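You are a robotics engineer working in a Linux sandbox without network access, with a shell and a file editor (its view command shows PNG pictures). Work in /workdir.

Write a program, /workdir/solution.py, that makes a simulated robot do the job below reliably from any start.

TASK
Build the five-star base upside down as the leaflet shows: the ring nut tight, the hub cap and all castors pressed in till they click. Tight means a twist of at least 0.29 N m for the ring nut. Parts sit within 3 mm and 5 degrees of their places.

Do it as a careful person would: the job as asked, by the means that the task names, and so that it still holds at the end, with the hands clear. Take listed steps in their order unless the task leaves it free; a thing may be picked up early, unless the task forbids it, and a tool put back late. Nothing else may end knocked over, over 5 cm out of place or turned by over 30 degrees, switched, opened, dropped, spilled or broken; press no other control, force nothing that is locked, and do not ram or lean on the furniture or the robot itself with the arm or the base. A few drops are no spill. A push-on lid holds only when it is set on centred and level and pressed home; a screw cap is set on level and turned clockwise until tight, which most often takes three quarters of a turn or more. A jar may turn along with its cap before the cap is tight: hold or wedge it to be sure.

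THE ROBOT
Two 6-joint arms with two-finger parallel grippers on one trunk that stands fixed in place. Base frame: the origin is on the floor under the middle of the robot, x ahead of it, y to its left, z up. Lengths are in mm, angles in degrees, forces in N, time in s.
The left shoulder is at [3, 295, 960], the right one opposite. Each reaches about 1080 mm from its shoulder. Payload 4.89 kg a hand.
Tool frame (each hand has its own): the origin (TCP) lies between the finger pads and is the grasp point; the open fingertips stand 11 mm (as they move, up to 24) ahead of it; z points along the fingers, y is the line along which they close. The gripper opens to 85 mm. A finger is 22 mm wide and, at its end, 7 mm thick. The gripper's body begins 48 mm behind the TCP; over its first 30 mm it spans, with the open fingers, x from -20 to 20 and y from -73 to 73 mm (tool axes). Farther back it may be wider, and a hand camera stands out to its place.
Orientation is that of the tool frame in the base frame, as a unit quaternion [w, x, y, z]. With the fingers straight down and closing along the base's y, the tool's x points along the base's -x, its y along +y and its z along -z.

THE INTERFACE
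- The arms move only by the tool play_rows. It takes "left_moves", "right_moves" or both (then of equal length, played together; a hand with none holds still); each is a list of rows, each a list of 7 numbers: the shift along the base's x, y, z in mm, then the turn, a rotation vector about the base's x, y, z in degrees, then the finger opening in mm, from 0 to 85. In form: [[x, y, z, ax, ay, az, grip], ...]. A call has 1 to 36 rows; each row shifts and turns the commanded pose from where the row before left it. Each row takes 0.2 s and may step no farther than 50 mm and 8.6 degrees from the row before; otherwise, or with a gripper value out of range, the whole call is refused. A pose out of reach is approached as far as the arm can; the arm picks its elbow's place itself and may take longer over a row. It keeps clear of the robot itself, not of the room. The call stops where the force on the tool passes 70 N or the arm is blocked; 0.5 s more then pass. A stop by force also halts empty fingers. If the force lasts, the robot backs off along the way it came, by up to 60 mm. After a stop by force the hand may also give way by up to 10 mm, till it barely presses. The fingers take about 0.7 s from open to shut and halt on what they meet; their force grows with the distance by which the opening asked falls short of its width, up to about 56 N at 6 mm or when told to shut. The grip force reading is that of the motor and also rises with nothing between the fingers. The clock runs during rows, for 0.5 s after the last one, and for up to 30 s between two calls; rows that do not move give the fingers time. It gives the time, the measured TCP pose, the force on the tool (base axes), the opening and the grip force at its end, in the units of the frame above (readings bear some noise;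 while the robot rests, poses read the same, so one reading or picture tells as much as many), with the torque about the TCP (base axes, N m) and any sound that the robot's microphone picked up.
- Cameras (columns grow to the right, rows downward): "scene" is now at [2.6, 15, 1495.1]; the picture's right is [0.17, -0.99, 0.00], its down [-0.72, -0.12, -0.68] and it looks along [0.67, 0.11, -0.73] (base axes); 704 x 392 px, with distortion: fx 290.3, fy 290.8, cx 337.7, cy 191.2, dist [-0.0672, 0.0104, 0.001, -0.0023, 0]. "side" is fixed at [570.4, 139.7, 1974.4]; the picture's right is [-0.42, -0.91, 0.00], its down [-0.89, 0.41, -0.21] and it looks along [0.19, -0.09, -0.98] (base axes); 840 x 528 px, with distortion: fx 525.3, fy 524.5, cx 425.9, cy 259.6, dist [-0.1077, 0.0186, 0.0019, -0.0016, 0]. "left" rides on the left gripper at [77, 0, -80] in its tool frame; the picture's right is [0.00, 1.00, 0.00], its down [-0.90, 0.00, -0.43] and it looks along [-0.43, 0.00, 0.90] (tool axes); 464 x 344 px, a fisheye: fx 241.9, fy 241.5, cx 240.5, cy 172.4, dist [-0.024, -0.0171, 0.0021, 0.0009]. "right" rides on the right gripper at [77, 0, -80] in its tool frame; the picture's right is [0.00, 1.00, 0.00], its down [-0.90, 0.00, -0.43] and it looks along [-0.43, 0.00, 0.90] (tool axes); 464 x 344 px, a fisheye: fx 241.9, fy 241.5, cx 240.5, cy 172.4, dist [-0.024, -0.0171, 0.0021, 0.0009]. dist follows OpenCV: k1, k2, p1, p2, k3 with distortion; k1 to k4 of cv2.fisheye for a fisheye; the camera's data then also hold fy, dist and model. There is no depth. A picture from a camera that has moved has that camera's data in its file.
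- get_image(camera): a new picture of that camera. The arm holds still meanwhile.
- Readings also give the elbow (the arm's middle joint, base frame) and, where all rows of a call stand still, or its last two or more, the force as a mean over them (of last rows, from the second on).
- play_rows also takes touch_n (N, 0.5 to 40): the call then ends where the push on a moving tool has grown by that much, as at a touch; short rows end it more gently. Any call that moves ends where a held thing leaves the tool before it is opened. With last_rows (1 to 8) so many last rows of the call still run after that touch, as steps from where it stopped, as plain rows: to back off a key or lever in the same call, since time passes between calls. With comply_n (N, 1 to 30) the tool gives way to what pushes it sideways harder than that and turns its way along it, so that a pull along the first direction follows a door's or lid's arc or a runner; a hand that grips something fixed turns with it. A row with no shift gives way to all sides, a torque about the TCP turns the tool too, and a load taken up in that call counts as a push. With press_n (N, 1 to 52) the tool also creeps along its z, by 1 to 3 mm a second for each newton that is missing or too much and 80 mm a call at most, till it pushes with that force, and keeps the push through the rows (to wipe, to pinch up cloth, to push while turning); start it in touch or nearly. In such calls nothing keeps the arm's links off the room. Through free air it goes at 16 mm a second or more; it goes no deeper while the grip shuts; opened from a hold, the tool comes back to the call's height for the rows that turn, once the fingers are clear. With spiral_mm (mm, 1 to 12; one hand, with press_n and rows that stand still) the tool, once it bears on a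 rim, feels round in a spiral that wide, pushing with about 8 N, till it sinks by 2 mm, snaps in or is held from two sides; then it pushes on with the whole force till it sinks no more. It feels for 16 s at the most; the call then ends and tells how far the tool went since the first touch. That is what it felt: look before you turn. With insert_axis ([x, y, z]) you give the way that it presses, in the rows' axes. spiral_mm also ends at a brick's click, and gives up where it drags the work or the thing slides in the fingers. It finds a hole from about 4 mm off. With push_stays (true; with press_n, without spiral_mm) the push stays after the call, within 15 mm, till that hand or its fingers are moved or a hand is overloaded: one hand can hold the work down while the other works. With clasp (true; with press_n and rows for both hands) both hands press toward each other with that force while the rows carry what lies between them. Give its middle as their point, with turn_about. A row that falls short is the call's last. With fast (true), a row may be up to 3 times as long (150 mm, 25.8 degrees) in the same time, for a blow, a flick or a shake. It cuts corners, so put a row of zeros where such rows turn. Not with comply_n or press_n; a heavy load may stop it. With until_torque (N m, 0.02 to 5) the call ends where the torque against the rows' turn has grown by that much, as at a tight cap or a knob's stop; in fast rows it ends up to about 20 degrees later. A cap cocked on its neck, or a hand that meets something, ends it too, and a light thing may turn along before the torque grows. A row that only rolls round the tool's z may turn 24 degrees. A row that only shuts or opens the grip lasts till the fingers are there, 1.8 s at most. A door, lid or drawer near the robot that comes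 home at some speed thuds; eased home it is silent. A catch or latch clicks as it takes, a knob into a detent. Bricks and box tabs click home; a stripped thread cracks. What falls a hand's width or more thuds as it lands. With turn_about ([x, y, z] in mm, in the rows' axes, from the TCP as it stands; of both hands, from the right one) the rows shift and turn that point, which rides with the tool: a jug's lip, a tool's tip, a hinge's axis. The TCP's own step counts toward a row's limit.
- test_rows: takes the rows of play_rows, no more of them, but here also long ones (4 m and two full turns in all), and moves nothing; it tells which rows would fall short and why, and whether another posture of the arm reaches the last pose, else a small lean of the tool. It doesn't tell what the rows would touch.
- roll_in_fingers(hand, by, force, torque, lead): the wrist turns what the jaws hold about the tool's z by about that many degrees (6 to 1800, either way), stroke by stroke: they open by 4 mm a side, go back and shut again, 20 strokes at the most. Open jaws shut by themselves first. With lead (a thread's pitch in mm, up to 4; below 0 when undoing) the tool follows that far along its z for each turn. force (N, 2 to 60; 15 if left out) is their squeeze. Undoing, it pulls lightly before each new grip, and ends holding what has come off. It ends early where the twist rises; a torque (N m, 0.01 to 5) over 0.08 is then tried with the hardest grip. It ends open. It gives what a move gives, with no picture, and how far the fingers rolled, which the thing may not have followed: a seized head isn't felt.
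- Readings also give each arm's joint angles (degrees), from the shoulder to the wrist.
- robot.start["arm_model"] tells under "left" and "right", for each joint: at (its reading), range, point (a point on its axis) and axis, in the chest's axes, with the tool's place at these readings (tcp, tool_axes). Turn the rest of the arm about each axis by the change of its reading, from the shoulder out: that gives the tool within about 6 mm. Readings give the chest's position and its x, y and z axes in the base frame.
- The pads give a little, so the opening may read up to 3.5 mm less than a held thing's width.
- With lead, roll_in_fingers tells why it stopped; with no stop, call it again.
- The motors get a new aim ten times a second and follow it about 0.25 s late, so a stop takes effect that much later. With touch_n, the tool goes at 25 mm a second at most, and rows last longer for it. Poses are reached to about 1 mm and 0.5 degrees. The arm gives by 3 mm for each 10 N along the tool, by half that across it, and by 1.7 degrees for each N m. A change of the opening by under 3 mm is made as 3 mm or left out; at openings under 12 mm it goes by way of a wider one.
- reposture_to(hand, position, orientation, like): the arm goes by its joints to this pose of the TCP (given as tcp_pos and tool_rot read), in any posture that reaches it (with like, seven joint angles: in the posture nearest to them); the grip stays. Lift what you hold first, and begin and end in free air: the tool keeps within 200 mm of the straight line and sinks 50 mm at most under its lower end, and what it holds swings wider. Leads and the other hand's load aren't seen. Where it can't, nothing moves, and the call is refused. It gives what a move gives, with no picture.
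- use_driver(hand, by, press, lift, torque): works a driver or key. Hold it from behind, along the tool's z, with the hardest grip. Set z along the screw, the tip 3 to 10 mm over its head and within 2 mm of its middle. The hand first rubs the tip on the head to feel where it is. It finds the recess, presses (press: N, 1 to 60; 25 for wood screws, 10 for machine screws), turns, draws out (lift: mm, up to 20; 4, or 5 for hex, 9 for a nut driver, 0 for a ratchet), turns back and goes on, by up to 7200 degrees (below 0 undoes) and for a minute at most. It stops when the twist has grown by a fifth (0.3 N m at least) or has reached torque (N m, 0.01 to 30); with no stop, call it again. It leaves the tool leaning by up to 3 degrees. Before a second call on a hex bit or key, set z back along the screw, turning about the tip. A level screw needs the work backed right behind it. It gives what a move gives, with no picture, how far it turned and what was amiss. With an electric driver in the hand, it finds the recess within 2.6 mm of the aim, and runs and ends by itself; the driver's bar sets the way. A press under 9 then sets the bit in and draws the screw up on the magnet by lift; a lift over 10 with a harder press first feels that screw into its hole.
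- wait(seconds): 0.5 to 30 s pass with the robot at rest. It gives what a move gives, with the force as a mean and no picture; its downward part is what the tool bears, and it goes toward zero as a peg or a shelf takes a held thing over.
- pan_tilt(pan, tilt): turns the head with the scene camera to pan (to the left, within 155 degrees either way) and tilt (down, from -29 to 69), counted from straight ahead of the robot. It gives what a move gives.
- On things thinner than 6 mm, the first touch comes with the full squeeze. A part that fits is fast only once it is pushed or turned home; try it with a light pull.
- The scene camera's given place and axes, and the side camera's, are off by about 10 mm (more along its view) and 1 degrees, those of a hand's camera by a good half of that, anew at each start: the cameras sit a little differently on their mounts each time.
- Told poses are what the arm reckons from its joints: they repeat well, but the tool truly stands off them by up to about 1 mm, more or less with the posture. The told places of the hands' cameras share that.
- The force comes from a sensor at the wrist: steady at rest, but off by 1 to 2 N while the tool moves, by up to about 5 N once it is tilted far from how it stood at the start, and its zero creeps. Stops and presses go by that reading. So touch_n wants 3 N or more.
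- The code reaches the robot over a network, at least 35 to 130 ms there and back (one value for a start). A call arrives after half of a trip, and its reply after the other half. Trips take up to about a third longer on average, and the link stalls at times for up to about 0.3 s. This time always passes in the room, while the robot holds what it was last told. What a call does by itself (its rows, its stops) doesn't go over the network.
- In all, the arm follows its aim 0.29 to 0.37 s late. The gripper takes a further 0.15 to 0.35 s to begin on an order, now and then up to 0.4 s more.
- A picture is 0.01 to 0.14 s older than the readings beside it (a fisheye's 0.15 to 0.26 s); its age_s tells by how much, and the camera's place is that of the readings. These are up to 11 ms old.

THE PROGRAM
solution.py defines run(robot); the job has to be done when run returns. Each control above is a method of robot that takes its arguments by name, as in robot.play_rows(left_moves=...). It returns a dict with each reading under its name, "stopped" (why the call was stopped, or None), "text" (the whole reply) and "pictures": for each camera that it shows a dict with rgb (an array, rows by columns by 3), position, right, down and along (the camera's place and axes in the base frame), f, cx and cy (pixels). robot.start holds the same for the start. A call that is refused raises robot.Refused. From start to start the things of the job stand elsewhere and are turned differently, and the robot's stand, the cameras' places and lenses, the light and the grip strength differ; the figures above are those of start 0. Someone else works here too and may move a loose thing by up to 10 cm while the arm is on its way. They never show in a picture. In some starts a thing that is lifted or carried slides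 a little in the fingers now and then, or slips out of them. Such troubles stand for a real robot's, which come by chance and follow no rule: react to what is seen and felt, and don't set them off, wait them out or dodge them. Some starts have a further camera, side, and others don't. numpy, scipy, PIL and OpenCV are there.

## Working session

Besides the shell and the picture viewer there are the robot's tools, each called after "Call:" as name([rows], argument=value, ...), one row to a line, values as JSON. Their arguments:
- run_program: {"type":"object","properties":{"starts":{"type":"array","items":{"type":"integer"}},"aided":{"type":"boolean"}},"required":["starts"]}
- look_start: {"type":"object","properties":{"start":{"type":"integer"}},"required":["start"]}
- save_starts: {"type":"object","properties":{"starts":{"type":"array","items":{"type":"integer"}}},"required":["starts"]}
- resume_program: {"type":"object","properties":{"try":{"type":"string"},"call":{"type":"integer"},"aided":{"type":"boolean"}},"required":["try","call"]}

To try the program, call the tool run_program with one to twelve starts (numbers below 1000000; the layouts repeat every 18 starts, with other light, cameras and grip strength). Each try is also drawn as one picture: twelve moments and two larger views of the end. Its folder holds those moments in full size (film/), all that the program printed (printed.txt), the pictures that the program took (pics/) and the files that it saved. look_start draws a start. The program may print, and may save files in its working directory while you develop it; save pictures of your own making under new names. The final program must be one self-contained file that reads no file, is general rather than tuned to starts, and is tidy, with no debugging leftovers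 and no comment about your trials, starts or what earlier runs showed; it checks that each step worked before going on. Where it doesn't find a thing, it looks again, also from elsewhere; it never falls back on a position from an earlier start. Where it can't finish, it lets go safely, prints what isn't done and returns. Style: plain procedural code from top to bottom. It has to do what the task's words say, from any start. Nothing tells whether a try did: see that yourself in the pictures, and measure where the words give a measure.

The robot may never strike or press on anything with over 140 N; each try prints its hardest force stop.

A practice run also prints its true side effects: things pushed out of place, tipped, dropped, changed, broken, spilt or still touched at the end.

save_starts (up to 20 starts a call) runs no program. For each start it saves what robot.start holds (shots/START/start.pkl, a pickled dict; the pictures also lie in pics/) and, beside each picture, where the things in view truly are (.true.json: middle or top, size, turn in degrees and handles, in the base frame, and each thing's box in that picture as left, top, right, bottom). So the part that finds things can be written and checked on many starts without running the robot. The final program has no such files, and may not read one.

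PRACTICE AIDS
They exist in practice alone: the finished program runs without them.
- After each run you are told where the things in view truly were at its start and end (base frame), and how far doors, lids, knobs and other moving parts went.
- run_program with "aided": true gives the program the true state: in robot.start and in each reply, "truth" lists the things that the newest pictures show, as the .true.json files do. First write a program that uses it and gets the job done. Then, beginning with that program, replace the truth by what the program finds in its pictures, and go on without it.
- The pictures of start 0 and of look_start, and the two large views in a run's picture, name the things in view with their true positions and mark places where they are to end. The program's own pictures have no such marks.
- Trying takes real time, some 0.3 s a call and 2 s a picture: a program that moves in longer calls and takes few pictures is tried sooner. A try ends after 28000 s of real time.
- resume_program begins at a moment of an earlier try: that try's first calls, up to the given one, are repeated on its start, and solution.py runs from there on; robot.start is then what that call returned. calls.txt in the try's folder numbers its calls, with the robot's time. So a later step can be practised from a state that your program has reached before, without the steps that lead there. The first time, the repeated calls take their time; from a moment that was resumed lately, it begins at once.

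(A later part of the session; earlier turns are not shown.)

View /workdir/tmp/m0.png

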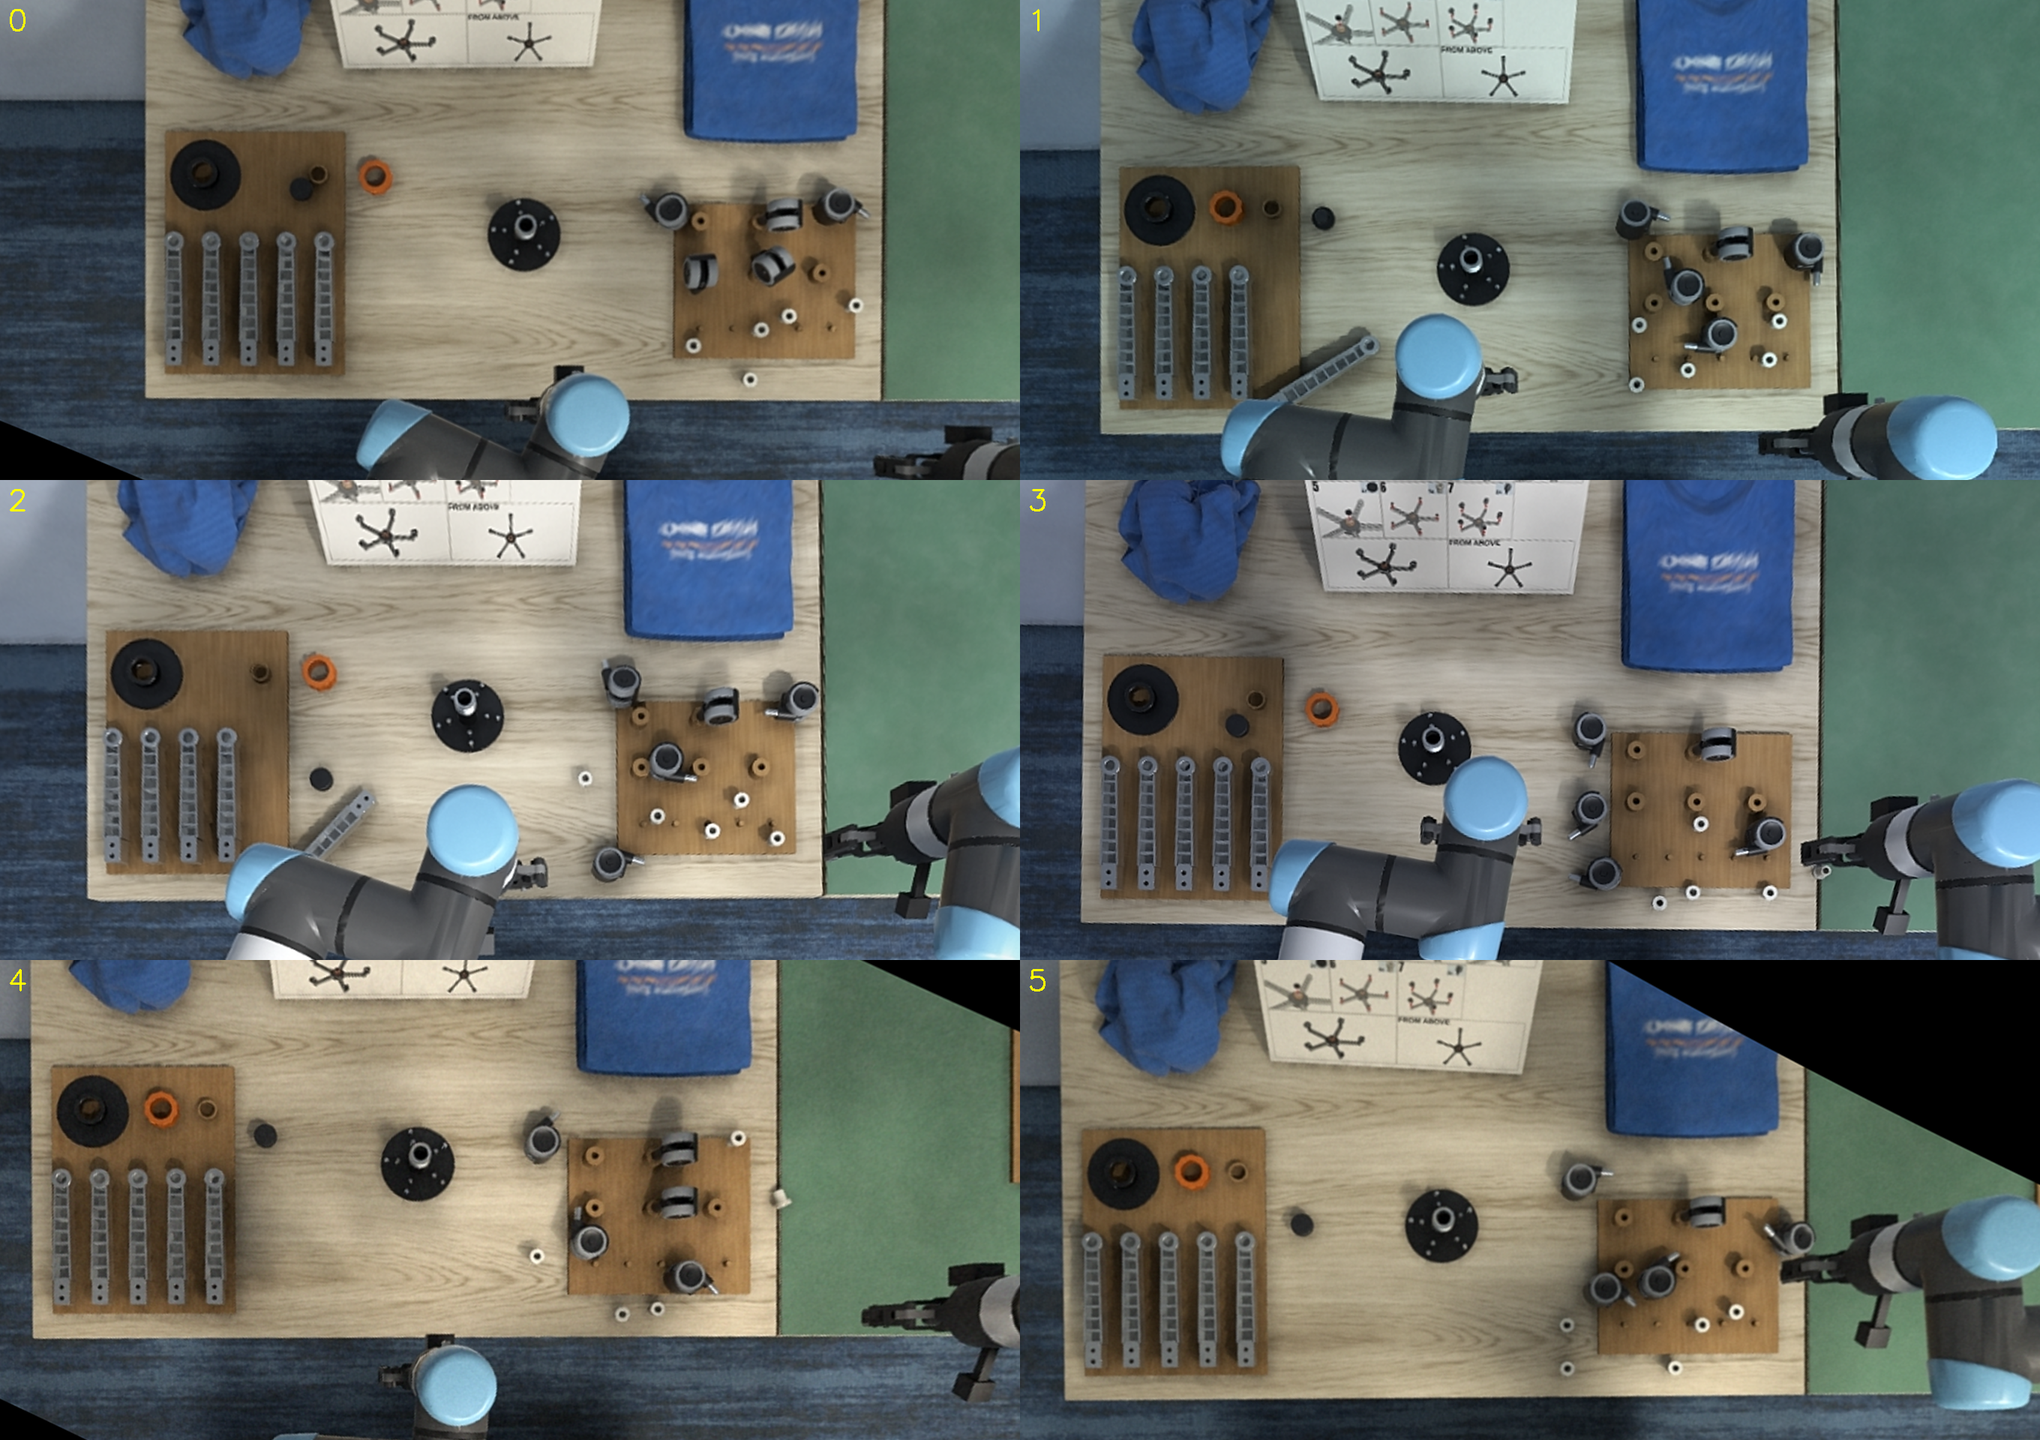

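View /workdir/tmp/m1.png

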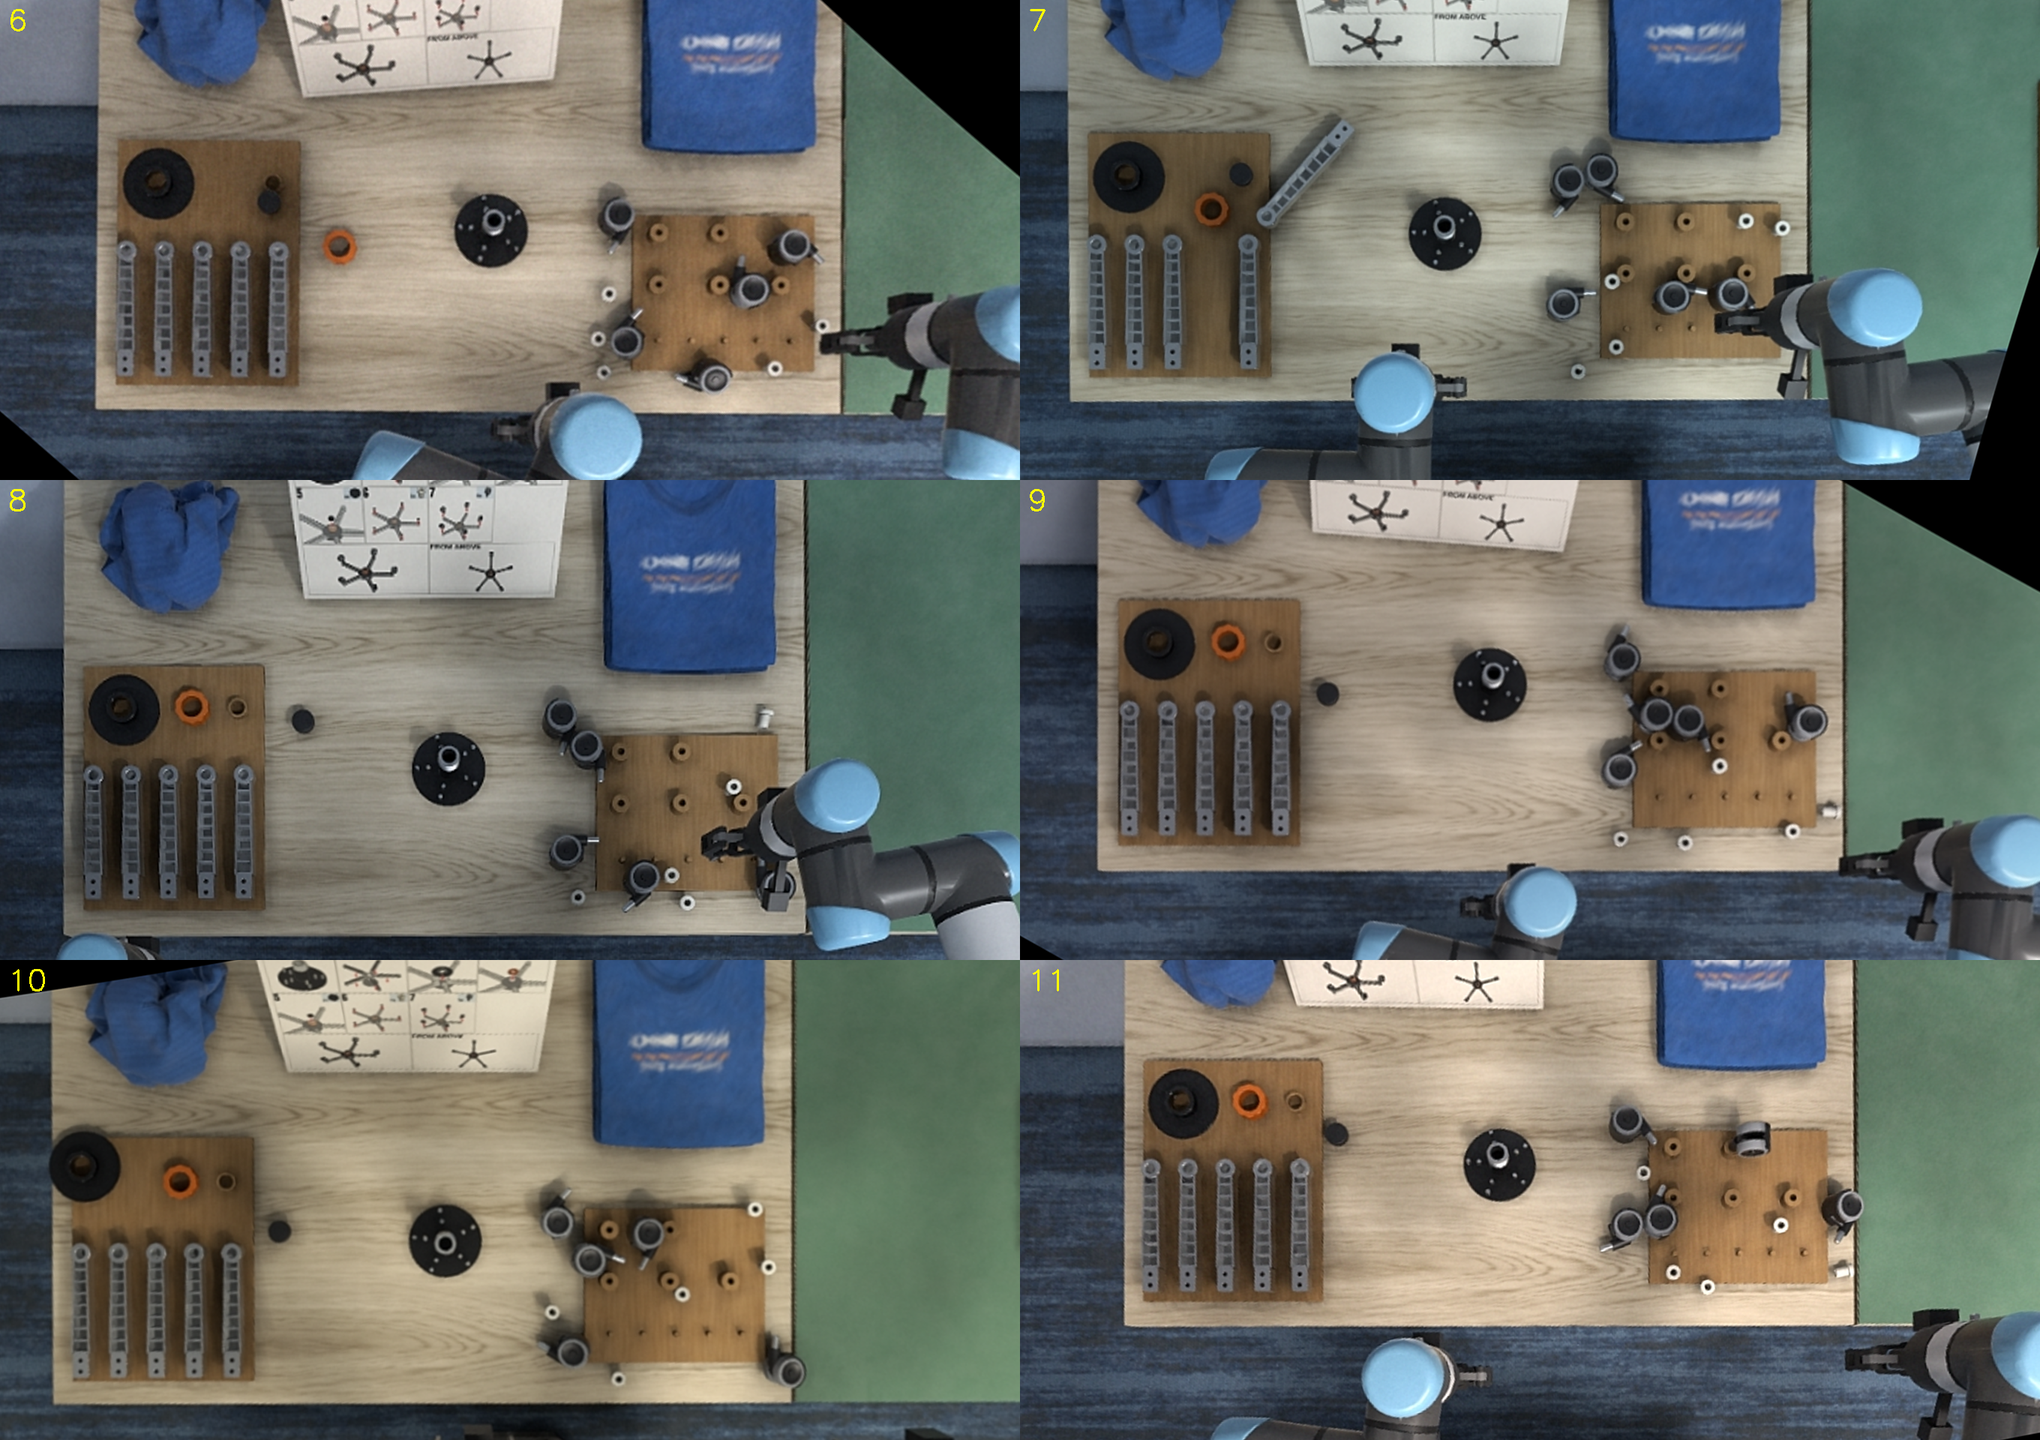

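View /workdir/tmp/m2.png

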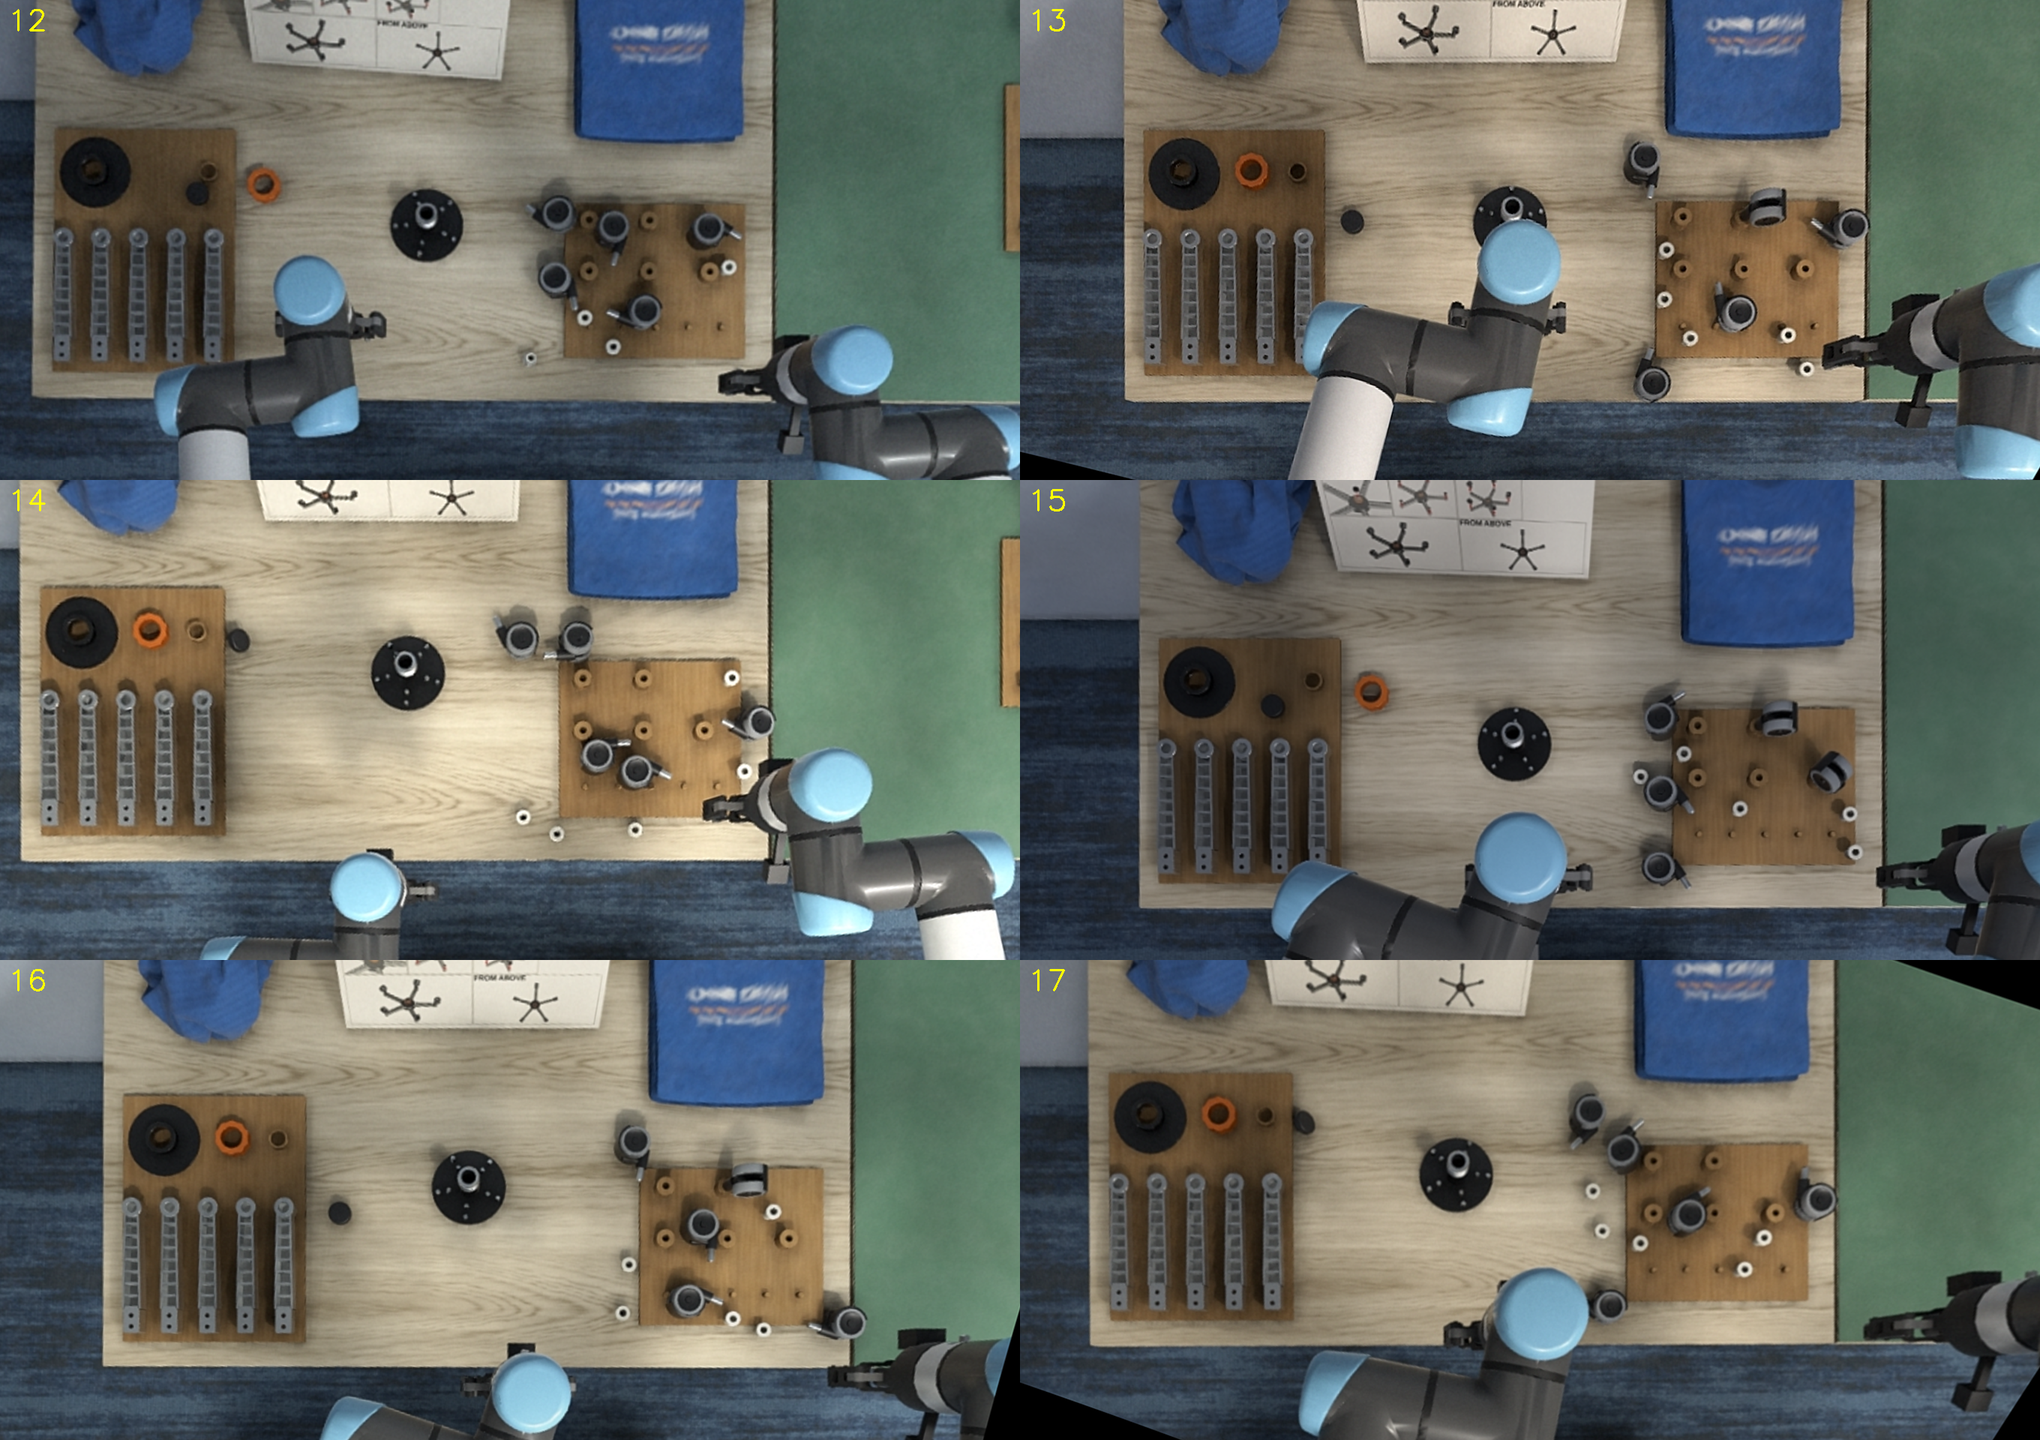

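```bash
cd /workdir; cat > tmp/tr.py <<'E'
import json,glob
for s in range(18):
    T={}
    for c in ['side','scene','left','right']:
        for t in json.load(open(f'shots/{s}/pics/000_{c}.true.json'))['things']:
            T[(t['name'],tuple(t['centre']))]=t
    print('--',s)
    for n in sorted(set(k[0] for k in T)):
        print('  ',n[-12:], ' '.join('(%d,%d,%d y%d t%d)'%(*t['centre'],t['yaw'],t['tilt']) for k,t in sorted(T.items()) if k[0]==n))
E
python3 tmp/tr.py
```

```text
-- 0
   castor bush (608,-295,753 y108 t0) (663,-198,762 y6 t0) (690,-310,762 y-124 t0) (713,-355,762 y-17 t0) (730,-465,762 y151 t0)
   clamp plate (950,617,758 y-90 t0)
   tread castor (776,-201,789 y4 t5) (793,-313,789 y-146 t6) (887,-443,771 y143 t90) (895,-152,765 y-50 t78)
   tar base hub (852,80,777 y-78 t0)
   tar base leg (739,411,764 y0 t0) (739,473,764 y0 t0) (739,535,764 y0 t0) (739,597,764 y0 t0) (739,659,764 y0 t0)
-- 1
   castor bush (614,-74,762 y-84 t0) (637,-158,762 y-58 t0) (653,-291,762 y163 t0) (712,-78,762 y-50 t0) (717,-308,762 y119 t0)
   clamp plate (914,723,758 y-90 t0)
   tread castor (692,-194,771 y-4 t90) (788,-149,771 y-78 t90) (817,-354,771 y89 t90) (886,-87,767 y159 t94)
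   tar base hub (813,196,777 y-74 t0)
   tar base leg (632,447,761 y-57 t4) (703,579,764 y0 t0) (703,641,764 y0 t0) (703,703,764 y0 t0) (703,765,764 y0 t0)
-- 2
   castor bush (665,-363,762 y-56 t0) (677,-256,762 y128 t0) (702,-165,762 y-22 t0) (729,-305,762 y-9 t0) (768,-46,753 y-67 t0)
   clamp plate (950,688,758 y-90 t0)
   tread castor (622,-100,762 y163 t90) (788,-193,771 y-8 t90) (890,-387,771 y-5 t90) (933,-105,763 y-82 t75)
   tar base hub (881,151,777 y-119 t0)
   tar base leg (662,387,755 y136 t0) (739,544,764 y0 t0) (739,606,764 y0 t0) (739,668,764 y0 t0) (739,730,764 y0 t0)
-- 3
   castor bush (546,-110,753 y28 t0) (564,-166,753 y178 t0) (565,-294,753 y162 t0) (602,-386,753 y-91 t180) (677,-175,762 y-45 t0)
   clamp plate (879,759,758 y-90 t0)
   tread castor (595,-4,763 y-17 t74) (654,-269,771 y11 t90) (689,18,762 y34 t90) (815,11,762 y73 t90)
   tar base hub (804,267,777 y-82 t0)
   tar base leg (668,553,764 y0 t0) (668,615,764 y0 t0) (668,677,764 y0 t0) (668,739,764 y0 t0) (668,801,764 y0 t0)
-- 4
   castor bush (646,-80,753 y108 t0) (654,-138,753 y-66 t0) (742,60,753 y93 t0) (838,-349,750 y-73 t82) (932,-266,762 y79 t0)
   clamp plate (985,794,758 y-90 t0)
   tread castor (697,-193,771 y133 t90) (778,-21,771 y-94 t90) (820,-152,793 y-90 t3) (938,43,762 y-139 t90)
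   tar base hub (898,255,777 y-76 t0)
   tar base leg (774,588,764 y0 t0) (774,650,764 y0 t0) (774,712,764 y0 t0) (774,774,764 y0 t0) (774,836,764 y0 t0)
-- 5
   castor bush (550,25,753 y72 t0) (551,-154,753 y-97 t0) (621,-195,762 y49 t0) (622,25,753 y135 t0) (642,-252,762 y-153 t0)
   clamp plate (879,759,758 y-90 t0)
   tread castor (671,-45,771 y134 t90) (702,-132,771 y-147 t90) (769,-335,772 y-39 t102) (860,-11,762 y173 t90)
   tar base hub (791,230,777 y-80 t0)
   tar base leg (668,553,764 y0 t0) (668,615,764 y0 t0) (668,677,764 y0 t0) (668,739,764 y0 t0) (668,801,764 y0 t0)
-- 6
   castor bush (640,-52,753 y-1 t0) (648,-328,762 y-168 t0) (695,-42,753 y-56 t0) (718,-405,762 y-12 t0) (769,-59,753 y72 t0)
   clamp plate (950,688,758 y-90 t0)
   tread castor (637,-211,769 y-21 t96) (702,-96,770 y-133 t100) (837,-365,771 y136 t90) (881,-66,762 y60 t90)
   tar base hub (877,134,777 y-75 t0)
   tar base leg (739,482,764 y0 t0) (739,544,764 y0 t0) (739,606,764 y0 t0) (739,668,764 y0 t0) (739,730,764 y0 t0)
-- 7
   castor bush (622,10,753 y8 t0) (663,-52,762 y-91 t0) (771,-45,762 y-66 t0) (858,-326,762 y43 t0) (870,-266,762 y88 t0)
   clamp plate (950,759,758 y-90 t0)
   tread castor (736,20,762 y-179 t90) (737,-249,771 y124 t90) (743,-158,771 y168 t90) (942,-39,762 y-29 t90)
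   tar base hub (855,230,777 y-72 t0)
   tar base leg (739,553,764 y0 t0) (739,677,764 y0 t0) (739,739,764 y0 t0) (739,801,764 y0 t0) (949,462,759 y139 t5)
-- 8
   castor bush (550,-178,753 y88 t0) (559,2,753 y-47 t0) (594,-150,762 y90 t0) (739,-252,762 y100 t0) (858,-312,750 y-107 t80)
   clamp plate (879,759,758 y-90 t0)
   tread castor (576,-92,771 y40 t90) (588,-317,771 y-88 t90) (637,7,762 y-180 t90) (788,-16,768 y91 t90)
   tar base hub (779,215,777 y-70 t0)
   tar base leg (668,553,764 y0 t0) (668,615,764 y0 t0) (668,677,764 y0 t0) (668,739,764 y0 t0) (668,801,764 y0 t0)
-- 9
   castor bush (652,-148,753 y-125 t0) (659,-42,753 y142 t0) (671,-324,753 y-28 t0) (705,-394,750 y-177 t80) (777,-202,762 y-133 t0)
   clamp plate (985,723,758 y-90 t0)
   tread castor (781,-50,762 y-149 t90) (835,-154,771 y109 t90) (862,-338,771 y-80 t90) (966,-49,762 y-120 t90)
   tar base hub (918,172,777 y-68 t0)
   tar base leg (774,517,764 y0 t0) (774,579,764 y0 t0) (774,641,764 y0 t0) (774,703,764 y0 t0) (774,765,764 y0 t0)
-- 10
   castor bush (550,-85,753 y-27 t0) (662,25,753 y-37 t0) (692,-187,762 y32 t0) (737,-330,762 y178 t0) (832,-308,762 y93 t0)
   clamp plate (904,805,758 y-127 t0)
   tread castor (581,-357,766 y-96 t89) (603,5,763 y-29 t79) (746,-49,771 y158 t90) (824,9,762 y-132 t90)
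   tar base hub (779,202,777 y-80 t0)
   tar base leg (668,553,764 y0 t0) (668,615,764 y0 t0) (668,677,764 y0 t0) (668,739,764 y0 t0) (668,801,764 y0 t0)
-- 11
   castor bush (707,-197,753 y67 t0) (730,-139,762 y65 t0) (735,-432,750 y-165 t80) (808,-317,762 y-104 t0) (898,-91,753 y-105 t0)
   clamp plate (1020,688,758 y-90 t0)
   tread castor (800,-49,762 y22 t90) (823,-418,768 y57 t97) (831,-121,771 y-117 t90) (971,-73,762 y125 t90)
   tar base hub (918,152,777 y-75 t0)
   tar base leg (809,482,764 y0 t0) (809,544,764 y0 t0) (809,606,764 y0 t0) (809,668,764 y0 t0) (809,730,764 y0 t0)
-- 12
   castor bush (645,-298,750 y-64 t80) (676,62,753 y-50 t180) (694,-73,762 y25 t0) (741,-26,762 y-69 t0) (827,-264,762 y-115 t0)
   clamp plate (985,794,758 y-90 t0)
   tread castor (755,-107,771 y-21 t90) (790,16,768 y103 t93) (881,-241,771 y149 t90) (920,29,764 y-37 t77)
   tar base hub (901,237,777 y-67 t0)
   tar base leg (774,588,764 y0 t0) (774,650,764 y0 t0) (774,712,764 y0 t0) (774,774,764 y0 t0) (774,836,764 y0 t0)
-- 13
   castor bush (621,-345,753 y57 t0) (670,-151,762 y55 t0) (675,-310,762 y85 t0) (734,-109,762 y66 t0) (815,-112,762 y-83 t0)
   clamp plate (950,688,758 y-90 t0)
   tread castor (612,-93,762 y-110 t90) (724,-221,771 y-81 t90) (854,-392,771 y-35 t90) (946,-75,762 y82 t90)
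   tar base hub (869,142,777 y-92 t0)
   tar base leg (739,482,764 y0 t0) (739,544,764 y0 t0) (739,606,764 y0 t0) (739,668,764 y0 t0) (739,730,764 y0 t0)
-- 14
   castor bush (651,10,753 y140 t0) (657,-120,753 y-64 t0) (678,65,753 y-56 t0) (752,-298,762 y-32 t0) (905,-277,762 y157 t0)
   clamp plate (985,794,758 y-90 t0)
   tread castor (745,-133,771 y152 t90) (779,-70,771 y-177 t90) (834,-301,771 y-23 t103) (961,-8,767 y3 t91)
   tar base hub (920,256,777 y-56 t0)
   tar base leg (774,588,764 y0 t0) (774,650,764 y0 t0) (774,712,764 y0 t0) (774,774,764 y0 t0) (774,836,764 y0 t0)
-- 15
   castor bush (626,-430,762 y141 t0) (689,-421,762 y-28 t0) (698,-243,762 y115 t0) (752,-82,753 y-16 t0) (788,-151,762 y51 t0)
   clamp plate (914,653,758 y-90 t0)
   tread castor (592,-123,767 y125 t92) (713,-127,769 y127 t97) (746,-383,789 y43 t5) (853,-126,769 y-151 t100)
   tar base hub (812,127,777 y-94 t0)
   tar base leg (703,447,764 y0 t0) (703,509,764 y0 t0) (703,571,764 y0 t0) (703,633,764 y0 t0) (703,695,764 y0 t0)
-- 16
   castor bush (636,-301,753 y101 t0) (653,-247,762 y-160 t0) (663,-71,753 y53 t0) (742,-81,753 y-89 t0) (827,-313,762 y7 t0)
   clamp plate (950,688,758 y-90 t0)
   tread castor (649,-419,762 y-18 t90) (678,-187,771 y157 t90) (788,-196,771 y88 t90) (923,-87,762 y80 t90)
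   tar base hub (873,182,777 y-60 t0)
   tar base leg (739,482,764 y0 t0) (739,544,764 y0 t0) (739,606,764 y0 t0) (739,668,764 y0 t0) (739,730,764 y0 t0)
-- 17
   castor bush (727,-252,762 y-93 t0) (770,-81,762 y22 t0) (779,-284,762 y29 t0) (792,-21,753 y-42 t0) (858,-6,753 y-150 t0)
   clamp plate (985,723,758 y-90 t0)
   tread castor (675,-17,762 y-42 t90) (822,-169,771 y-149 t90) (851,-366,771 y-96 t90) (929,-66,771 y-142 t103)
   tar base hub (891,217,777 y-114 t0)
   tar base leg (774,517,764 y0 t0) (774,579,764 y0 t0) (774,641,764 y0 t0) (774,703,764 y0 t0) (774,765,764 y0 t0)
```

```bash
cd /workdir; mkdir -p dev; cat > dev/base0.py <<'E'
import numpy as np, cv2, pickle, os, time, sys
from scipy.spatial.transform import Rotation as Rot

def quat_R(q): return Rot.from_quat([q[1], q[2], q[3], q[0]]).as_matrix()
def Rz(a): return Rot.from_euler('z', a, degrees=True).as_matrix()
def Ry(a): return Rot.from_euler('y', a, degrees=True).as_matrix()
def Rx(a): return Rot.from_euler('x', a, degrees=True).as_matrix()
DOWN = np.diag([-1., 1., -1.])
CAM_P = np.array([77., 0, -80.])
CAM_R = np.array([[0,1,0],[-0.9028,0,-0.4302],[-0.4302,0,0.9028]]).T
S = {}
def note(r):
    S['last'] = r
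    return r
def pose(h):
    r = S['last']
    return np.array(r[h+'_tcp_pos'], float), quat_R(r[h+'_tool_rot'])
def brief(h, r, tag=''):
    p, R = pose(h)
    print(tag, 't=%.1f' % r['t'], np.round(p,1), 'rv', np.round(Rot.from_matrix(R@DOWN.T).as_rotvec(degrees=True),1), 'F', r[h+'_ft_force'], 'M', r[h+'_moment'], 'w', r[h+'_gripper_width'], 'gf', r[h+'_gripper_force'], 'stop', r['stopped'], flush=True)
def rows_to(p0, R0, p, R, grip, step=45, astep=8):
    d = np.asarray(p, float) - p0
    rv = Rot.from_matrix(R @ R0.T).as_rotvec(degrees=True)
    n = int(max(1, np.ceil(np.linalg.norm(d)/step), np.ceil(np.linalg.norm(rv)/astep)))
    return [[*map(float, d/n), *map(float, rv/n), float(grip)] for _ in range(n)]
def play(robot, h, rows, **kw):
    r = None
    for i in range(0, len(rows), 36):
        r = note(robot.play_rows(**{h+'_moves': rows[i:i+36]}, **kw))
        if r['stopped']: break
    return r
def move(robot, h, p, R, grip=85, step=45, tag='', **kw):
    p0, R0 = pose(h)
    r = play(robot, h, rows_to(p0, R0, p, R, grip, step), **kw)
    brief(h, r, tag or 'move')
    return r
def cam_pose(target, dist, tilt, yaw=0):
    """tool pose whose camera looks at target from dist; tilt = angle of view from straight down"""
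    R = Rz(yaw) @ Ry(25.48 - tilt) @ DOWN
    along = R @ CAM_R[:, 2]
    c = np.asarray(target, float) - dist*along
    return c - R @ CAM_P, R
SHOTS = []
def shot(robot, h, name):
    r = note(robot.get_image(camera=h))
    SHOTS.append((name, h, {k: v for k, v in r.items()}))
    return r
def dump(name='shots.pkl'):
    pickle.dump(SHOTS, open(name, 'wb'))
E
cat > dev/e1.py <<'E'
def run(robot):
    print(os.getcwd(), os.listdir('.'), sys.version, cv2.__version__, np.__version__, os.path.exists('/workdir/dev'))
    import scipy; print(scipy.__version__)
    note(robot.start)
    print(robot.start.keys())
    def look(h, tgt, d, tilt, yaw, name):
        p, R = cam_pose(tgt, d, tilt, yaw)
        r = move(robot, h, p, R, tag=name)
        r = shot(robot, h, name)
        return r
    r = look('left', [852,80,760], 260, 25, 0, 'hub0')
    print(r['text']); print(r.keys())
    look('left', [1200,170,850], 300, 60, 0, 'leaf0')
    look('left', [1200,260,900], 200, 60, 0, 'leaf1')
    look('left', [1200,80,900], 200, 60, 0, 'leaf2')
    look('left', [852,80,760], 260, 25, 0, 'hub0')
    look('left', [852,80,760], 170, 0, 0, 'hub1')
    look('left', [852,80,780], 190, 55, 0, 'hub2')
    look('left', [852,80,760], 260, 25, 0, 'hub0')
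    look('left', [940,480,760], 260, 25, 0, 'kit')
    look('left', [950,617,760], 160, 10, 0, 'plate')
    look('left', [950,617,760], 170, 45, 0, 'plate')
    look('left', [940,400,760], 160, 10, 0, 'nut')
    look('left', [940,400,760], 170, 45, 0, 'nut')
    look('left', [739,411,770], 200, 0, 0, 'leg')
    look('left', [660,411,770], 140, 0, 0, 'leg')
    look('left', [820,411,770], 140, 0, 0, 'leg')
    look('left', [739,411,770], 200, 45, 90, 'leg')
    look('right', [780,-280,760], 300, 10, 0, 'right')
    look('right', [887,-443,770], 170, 0, 0, 'castor')
    look('right', [776,-201,790], 180, 45, 0, 'castor')
    look('right', [608,-295,760], 150, 45, 0, 'bush')
    look('right', [608,-295,760], 140, 0, 0, 'bush')
    dump()
E
cat dev/base0.py dev/e1.py > solution.py
```

```text
(no output)
```

Call:
run_program(starts=[0], aided=true)

```text
start 0: the program crashed; ended at 2 s after 2 calls; force stops 0; side effects: none; picture: runs/003_start0/film.png
truly, at the start (base frame, mm): star base hub middle [852.0, 80.0, 777.0], turned -78.0 degrees; star base leg middle [739.0, 659.0, 764.0], turned 0.0 degrees; castor bush middle [663.0, -198.0, 762.0], turned 6.0 degrees; star base leg middle [739.0, 597.0, 764.0], turned 0.0 degrees; castor bush middle [690.0, -310.0, 762.0], turned -124.0 degrees; star base leg middle [739.0, 535.0, 764.0], turned 0.0 degrees; castor bush middle [608.0, -295.0, 753.0], turned 108.0 degrees; star base leg middle [739.0, 473.0, 764.0], turned 0.0 degrees; castor bush middle [730.0, -465.0, 762.0], turned 151.0 degrees; star base leg middle [739.0, 411.0, 764.0], turned 0.0 degrees; castor bush middle [713.0, -355.0, 762.0], turned -17.0 degrees; clamp plate middle [950.0, 617.0, 758.0], turned -90.0 degrees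; soft tread castor middle [776.0, -201.0, 789.0], turned 4.0 degrees; soft tread castor middle [793.0, -313.0, 789.0], turned -146.0 degrees; soft tread castor middle [887.0, -443.0, 771.0], turned 143.0 degrees; soft tread castor middle [895.0, -152.0, 765.0], turned -50.0 degrees
truly, at the end (base frame, mm): star base hub middle [852.0, 80.0, 777.0], turned -78.0 degrees; star base leg middle [739.0, 659.0, 764.0], turned 0.0 degrees; castor bush middle [663.0, -198.0, 762.0], turned 6.0 degrees; star base leg middle [739.0, 597.0, 764.0], turned 0.0 degrees; castor bush middle [690.0, -310.0, 762.0], turned -124.0 degrees; star base leg middle [739.0, 535.0, 764.0], turned 0.0 degrees; castor bush middle [608.0, -295.0, 753.0], turned 108.0 degrees; star base leg middle [739.0, 473.0, 764.0], turned 0.0 degrees; castor bush middle [730.0, -465.0, 762.0], turned 151.0 degrees; star base leg middle [739.0, 411.0, 764.0], turned 0.0 degrees; castor bush middle [713.0, -355.0, 762.0], turned -17.0 degrees; clamp plate middle [950.0, 617.0, 758.0], turned -90.0 degrees; soft tread castor middle [776.0, -201.0, 789.0], turned 4.0 degrees; soft tread castor middle [793.0, -313.0, 789.0], turned -146.0 degrees; soft tread castor middle [887.0, -443.0, 771.0], turned 143.0 degrees; soft tread castor middle [895.0, -152.0, 765.0], turned -50.0 degrees
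/workdir/runs/003_start0 ['.link', 'solution.py', 'printed.txt', 'pics'] 3.13.15 (main, Aug  5 2026, 12:25:43) [GCC 15.3.0] 4.12.0 2.3.5 True
1.16.1
dict_keys(['stopped', 'text', 't', 'left_tcp_pos', 'left_tool_rot', 'left_ft_force', 'left_moment', 'left_gripper_width', 'left_gripper_force', 'left_joint angles', 'left_elbow', 'right_tcp_pos', 'right_tool_rot', 'right_ft_force', 'right_moment', 'right_gripper_width', 'right_gripper_force', 'right_joint angles', 'right_elbow', 'chest position', 'chest axes', 'head pan, tilt', 'truth', 'pictures', 'arm_model'])
hub0 t=2.3 [818.2  79.8 914.3] rv [0.  0.5 0. ] F [-0.5, 0.5, 0.5] M [-0.09, -0.08, 0.02] w 85.1 gf 0.0 stop None
taken
dict_keys(['stopped', 'text', 'taken', 'truth', 'pictures'])
Traceback (most recent call last):
  File "solution.py", line 62, in run
    look('left', [1200,170,850], 300, 60, 0, 'leaf0')
    ~~~~^^^^^^^^^^^^^^^^^^^^^^^^^^^^^^^^^^^^^^^^^^^^^
  File "solution.py", line 57, in look
    r = move(robot, h, p, R, tag=name)
  File "solution.py", line 33, in move
    p0, R0 = pose(h)
             ~~~~^^^
  File "solution.py", line 17, in pose
    return np.array(r[h+'_tcp_pos'], float), quat_R(r[h+'_tool_rot'])
                    ~^^^^^^^^^^^^^^
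KeyError: 'left_tcp_pos'
```

```bash
cd /workdir; python3 - <<'E'
import re
s=open('dev/base0.py').read()
s=s.replace("""    r = note(robot.get_image(camera=h))
    SHOTS.append((name, h, {k: v for k, v in r.items()}))""","""    r = robot.get_image(camera=h)
    SHOTS.append((name, h, dict(S['last'], **r)))""")
open('dev/base0.py','w').write(s)
E
cat dev/base0.py dev/e1.py > solution.py; ls -R runs/003_start0; cat runs/003_start0/calls.txt
```

```text
runs/003_start0:
calls.txt
film
film.png
pics
printed.txt
solution.py

runs/003_start0/film:
00_0s.png
01_0s.png
02_0s.png
03_0s.png
04_0s.png
05_0s.png
06_2s.png
07_2s.png
08_2s.png
09_2s.png
10_2s.png
11_2s.png

runs/003_start0/pics:
000_left.json
000_left.png
000_right.json
000_right.png
000_scene.json
000_scene.png
000_side.json
000_side.png
002_left.json
002_left.png
1 2.3 s play_rows
2 2.3 s get_image
```

Call:
run_program(starts=[0], aided=true)

```text
start 0: the program ran to its end; ended at 48 s after 44 calls; force stops 0; side effects: none; picture: runs/004_start0/film.png
truly, at the start (base frame, mm): star base hub middle [852.0, 80.0, 777.0], turned -78.0 degrees; star base leg middle [739.0, 659.0, 764.0], turned 0.0 degrees; castor bush middle [663.0, -198.0, 762.0], turned 6.0 degrees; star base leg middle [739.0, 597.0, 764.0], turned 0.0 degrees; castor bush middle [690.0, -310.0, 762.0], turned -124.0 degrees; star base leg middle [739.0, 535.0, 764.0], turned 0.0 degrees; castor bush middle [608.0, -295.0, 753.0], turned 108.0 degrees; star base leg middle [739.0, 473.0, 764.0], turned 0.0 degrees; castor bush middle [730.0, -465.0, 762.0], turned 151.0 degrees; star base leg middle [739.0, 411.0, 764.0], turned 0.0 degrees; castor bush middle [713.0, -355.0, 762.0], turned -17.0 degrees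; clamp plate middle [950.0, 617.0, 758.0], turned -90.0 degrees; soft tread castor middle [776.0, -201.0, 789.0], turned 4.0 degrees; soft tread castor middle [793.0, -313.0, 789.0], turned -146.0 degrees; soft tread castor middle [887.0, -443.0, 771.0], turned 143.0 degrees; soft tread castor middle [895.0, -152.0, 765.0], turned -50.0 degrees
truly, at the end (base frame, mm): star base hub middle [852.0, 80.0, 777.0], turned -78.0 degrees; star base leg middle [739.0, 659.0, 764.0], turned 0.0 degrees; castor bush middle [663.0, -198.0, 762.0], turned 6.0 degrees; star base leg middle [739.0, 597.0, 764.0], turned 0.0 degrees; castor bush middle [690.0, -310.0, 762.0], turned -124.0 degrees; star base leg middle [739.0, 535.0, 764.0], turned 0.0 degrees; castor bush middle [608.0, -295.0, 753.0], turned 108.0 degrees; star base leg middle [739.0, 473.0, 764.0], turned 0.0 degrees; castor bush middle [730.0, -465.0, 762.0], turned 151.0 degrees; star base leg middle [739.0, 411.0, 764.0], turned 0.0 degrees; castor bush middle [713.0, -355.0, 762.0], turned -17.0 degrees; clamp plate middle [950.0, 617.0, 758.0], turned -90.0 degrees; soft tread castor middle [776.0, -201.0, 789.0], turned 4.0 degrees; soft tread castor middle [793.0, -313.0, 789.0], turned -146.0 degrees; soft tread castor middle [887.0, -443.0, 771.0], turned 143.0 degrees; soft tread castor middle [895.0, -152.0, 765.0], turned -50.0 degrees
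7.9] rv [  0.  -34.2   0.1] F [-0.4, 1.6, -1.2] M [-0.17, -0.15, -0.14] w 85.1 gf 0.1 stop None
leaf1 t=6.0 [1058.1  180.3  978.2] rv [  0.  -34.6  -0.5] F [-0.6, 2.0, -1.6] M [-0.23, -0.19, -0.16] w 85.1 gf 0.1 stop None
leaf2 t=7.7 [1058.2  179.3  976.9] rv [  0.  -34.6  -0.5] F [-0.6, 1.5, -0.6] M [-0.15, -0.12, -0.11] w 85.1 gf 0.0 stop None
hub0 t=10.5 [819.3  80.2 914.1] rv [0.1 0.2 0.1] F [-1.1, 0.3, -0.1] M [-0.03, -0.17, 0.02] w 85.1 gf 0.2 stop None
hub1 t=11.7 [850.6  79.9 871.8] rv [-0.5 11.9  0.1] F [-1.2, -0.3, 0.9] M [0.04, -0.16, 0.03] w 85.1 gf 0.5 stop None
hub2 t=13.7 [802.3  80.3 857. ] rv [  0.  -29.3   0.2] F [-0.1, 1.3, -0.9] M [-0.16, -0.09, -0.08] w 85.1 gf 0.0 stop None
hub0 t=15.2 [818.   79.5 915.2] rv [-0.1  0.3  0.1] F [-0.5, 0.1, 0.5] M [0.0, -0.06, 0.02] w 85.1 gf 0.0 stop None
kit t=18.8 [906.3 477.7 916.1] rv [0.3 0.5 0. ] F [-0.9, 0.3, 0.2] M [-0.05, -0.13, 0.03] w 85.1 gf 0.1 stop None
plate t=20.3 [933.  535.2 876.1] rv [0.3 6.7 0. ] F [-0.6, 0.3, 1.1] M [-0.05, -0.09, 0.03] w 85.1 gf 0.0 stop None
plate t=22.7 [928.9 617.9 829. ] rv [  0.1 -19.5  -0.1] F [-0.5, 0.9, -0.4] M [-0.12, -0.09, -0.04] w 85.1 gf 0.1 stop None
nut t=24.7 [954.2 461.6 822.5] rv [-0.2  5.5  0.1] F [-0.7, 0.1, -0.1] M [-0.02, -0.09, 0.04] w 85.1 gf 0.1 stop None
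nut t=26.3 [919.1 400.  830.5] rv [ -0.1 -19.6   0.1] F [0.2, 0.7, -1.0] M [-0.1, -0.01, -0.03] w 85.1 gf 0.0 stop None
leg t=29.1 [773.8 410.9 865.4] rv [-0.2 25.4 -0.1] F [-1.6, -0.4, 1.3] M [0.06, -0.27, 0.0] w 85.1 gf 0.1 stop None
leg t=30.4 [695.1 411.2 805.8] rv [ 0.1 25.4  0.1] F [-1.5, -0.8, 1.3] M [0.09, -0.26, 0.0] w 85.1 gf 0.0 stop None
leg t=31.9 [855.1 410.5 803.8] rv [ 0.2 25.5  0. ] F [-2.4, -1.0, 1.3] M [0.1, -0.38, -0.01] w 85.1 gf 0.0 stop None
leg t=35.2 [739.3 369.6 862.7] rv [ 15.1 -15.2  89. ] F [-0.3, 0.0, -1.0] M [0.04, -0.02, -0.01] w 85.1 gf 0.1 stop None
right t=38.4 [ 780.9 -281.2  958.5] rv [-0.2 15.5  0. ] F [0.2, -0.4, 0.2] M [0.06, 0.03, 0.01] w 85.1 gf 0.2 stop None
castor t=40.8 [ 869.1 -382.7  880.1] rv [-0.1 21.6  0.1] F [0.9, -1.1, 0.4] M [0.15, 0.11, -0.06] w 85.1 gf 0.1 stop None
castor t=43.8 [ 748.6 -202.   867. ] rv [  0.1 -19.5   0. ] F [-0.4, 1.5, -0.1] M [-0.2, -0.05, -0.09] w 85.1 gf 0.0 stop None
bush t=45.5 [ 601.  -294.8  815.5] rv [  0.2 -19.5   0. ] F [-0.2, 1.7, -0.1] M [-0.19, -0.02, -0.11] w 85.1 gf 0.2 stop None
bush t=47.4 [ 643.5 -295.5  795.5] rv [-0.5 25.7  0.1] F [-0.1, -1.1, 0.5] M [0.13, -0.03, -0.04] w 85.1 gf 0.1 stop None
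```

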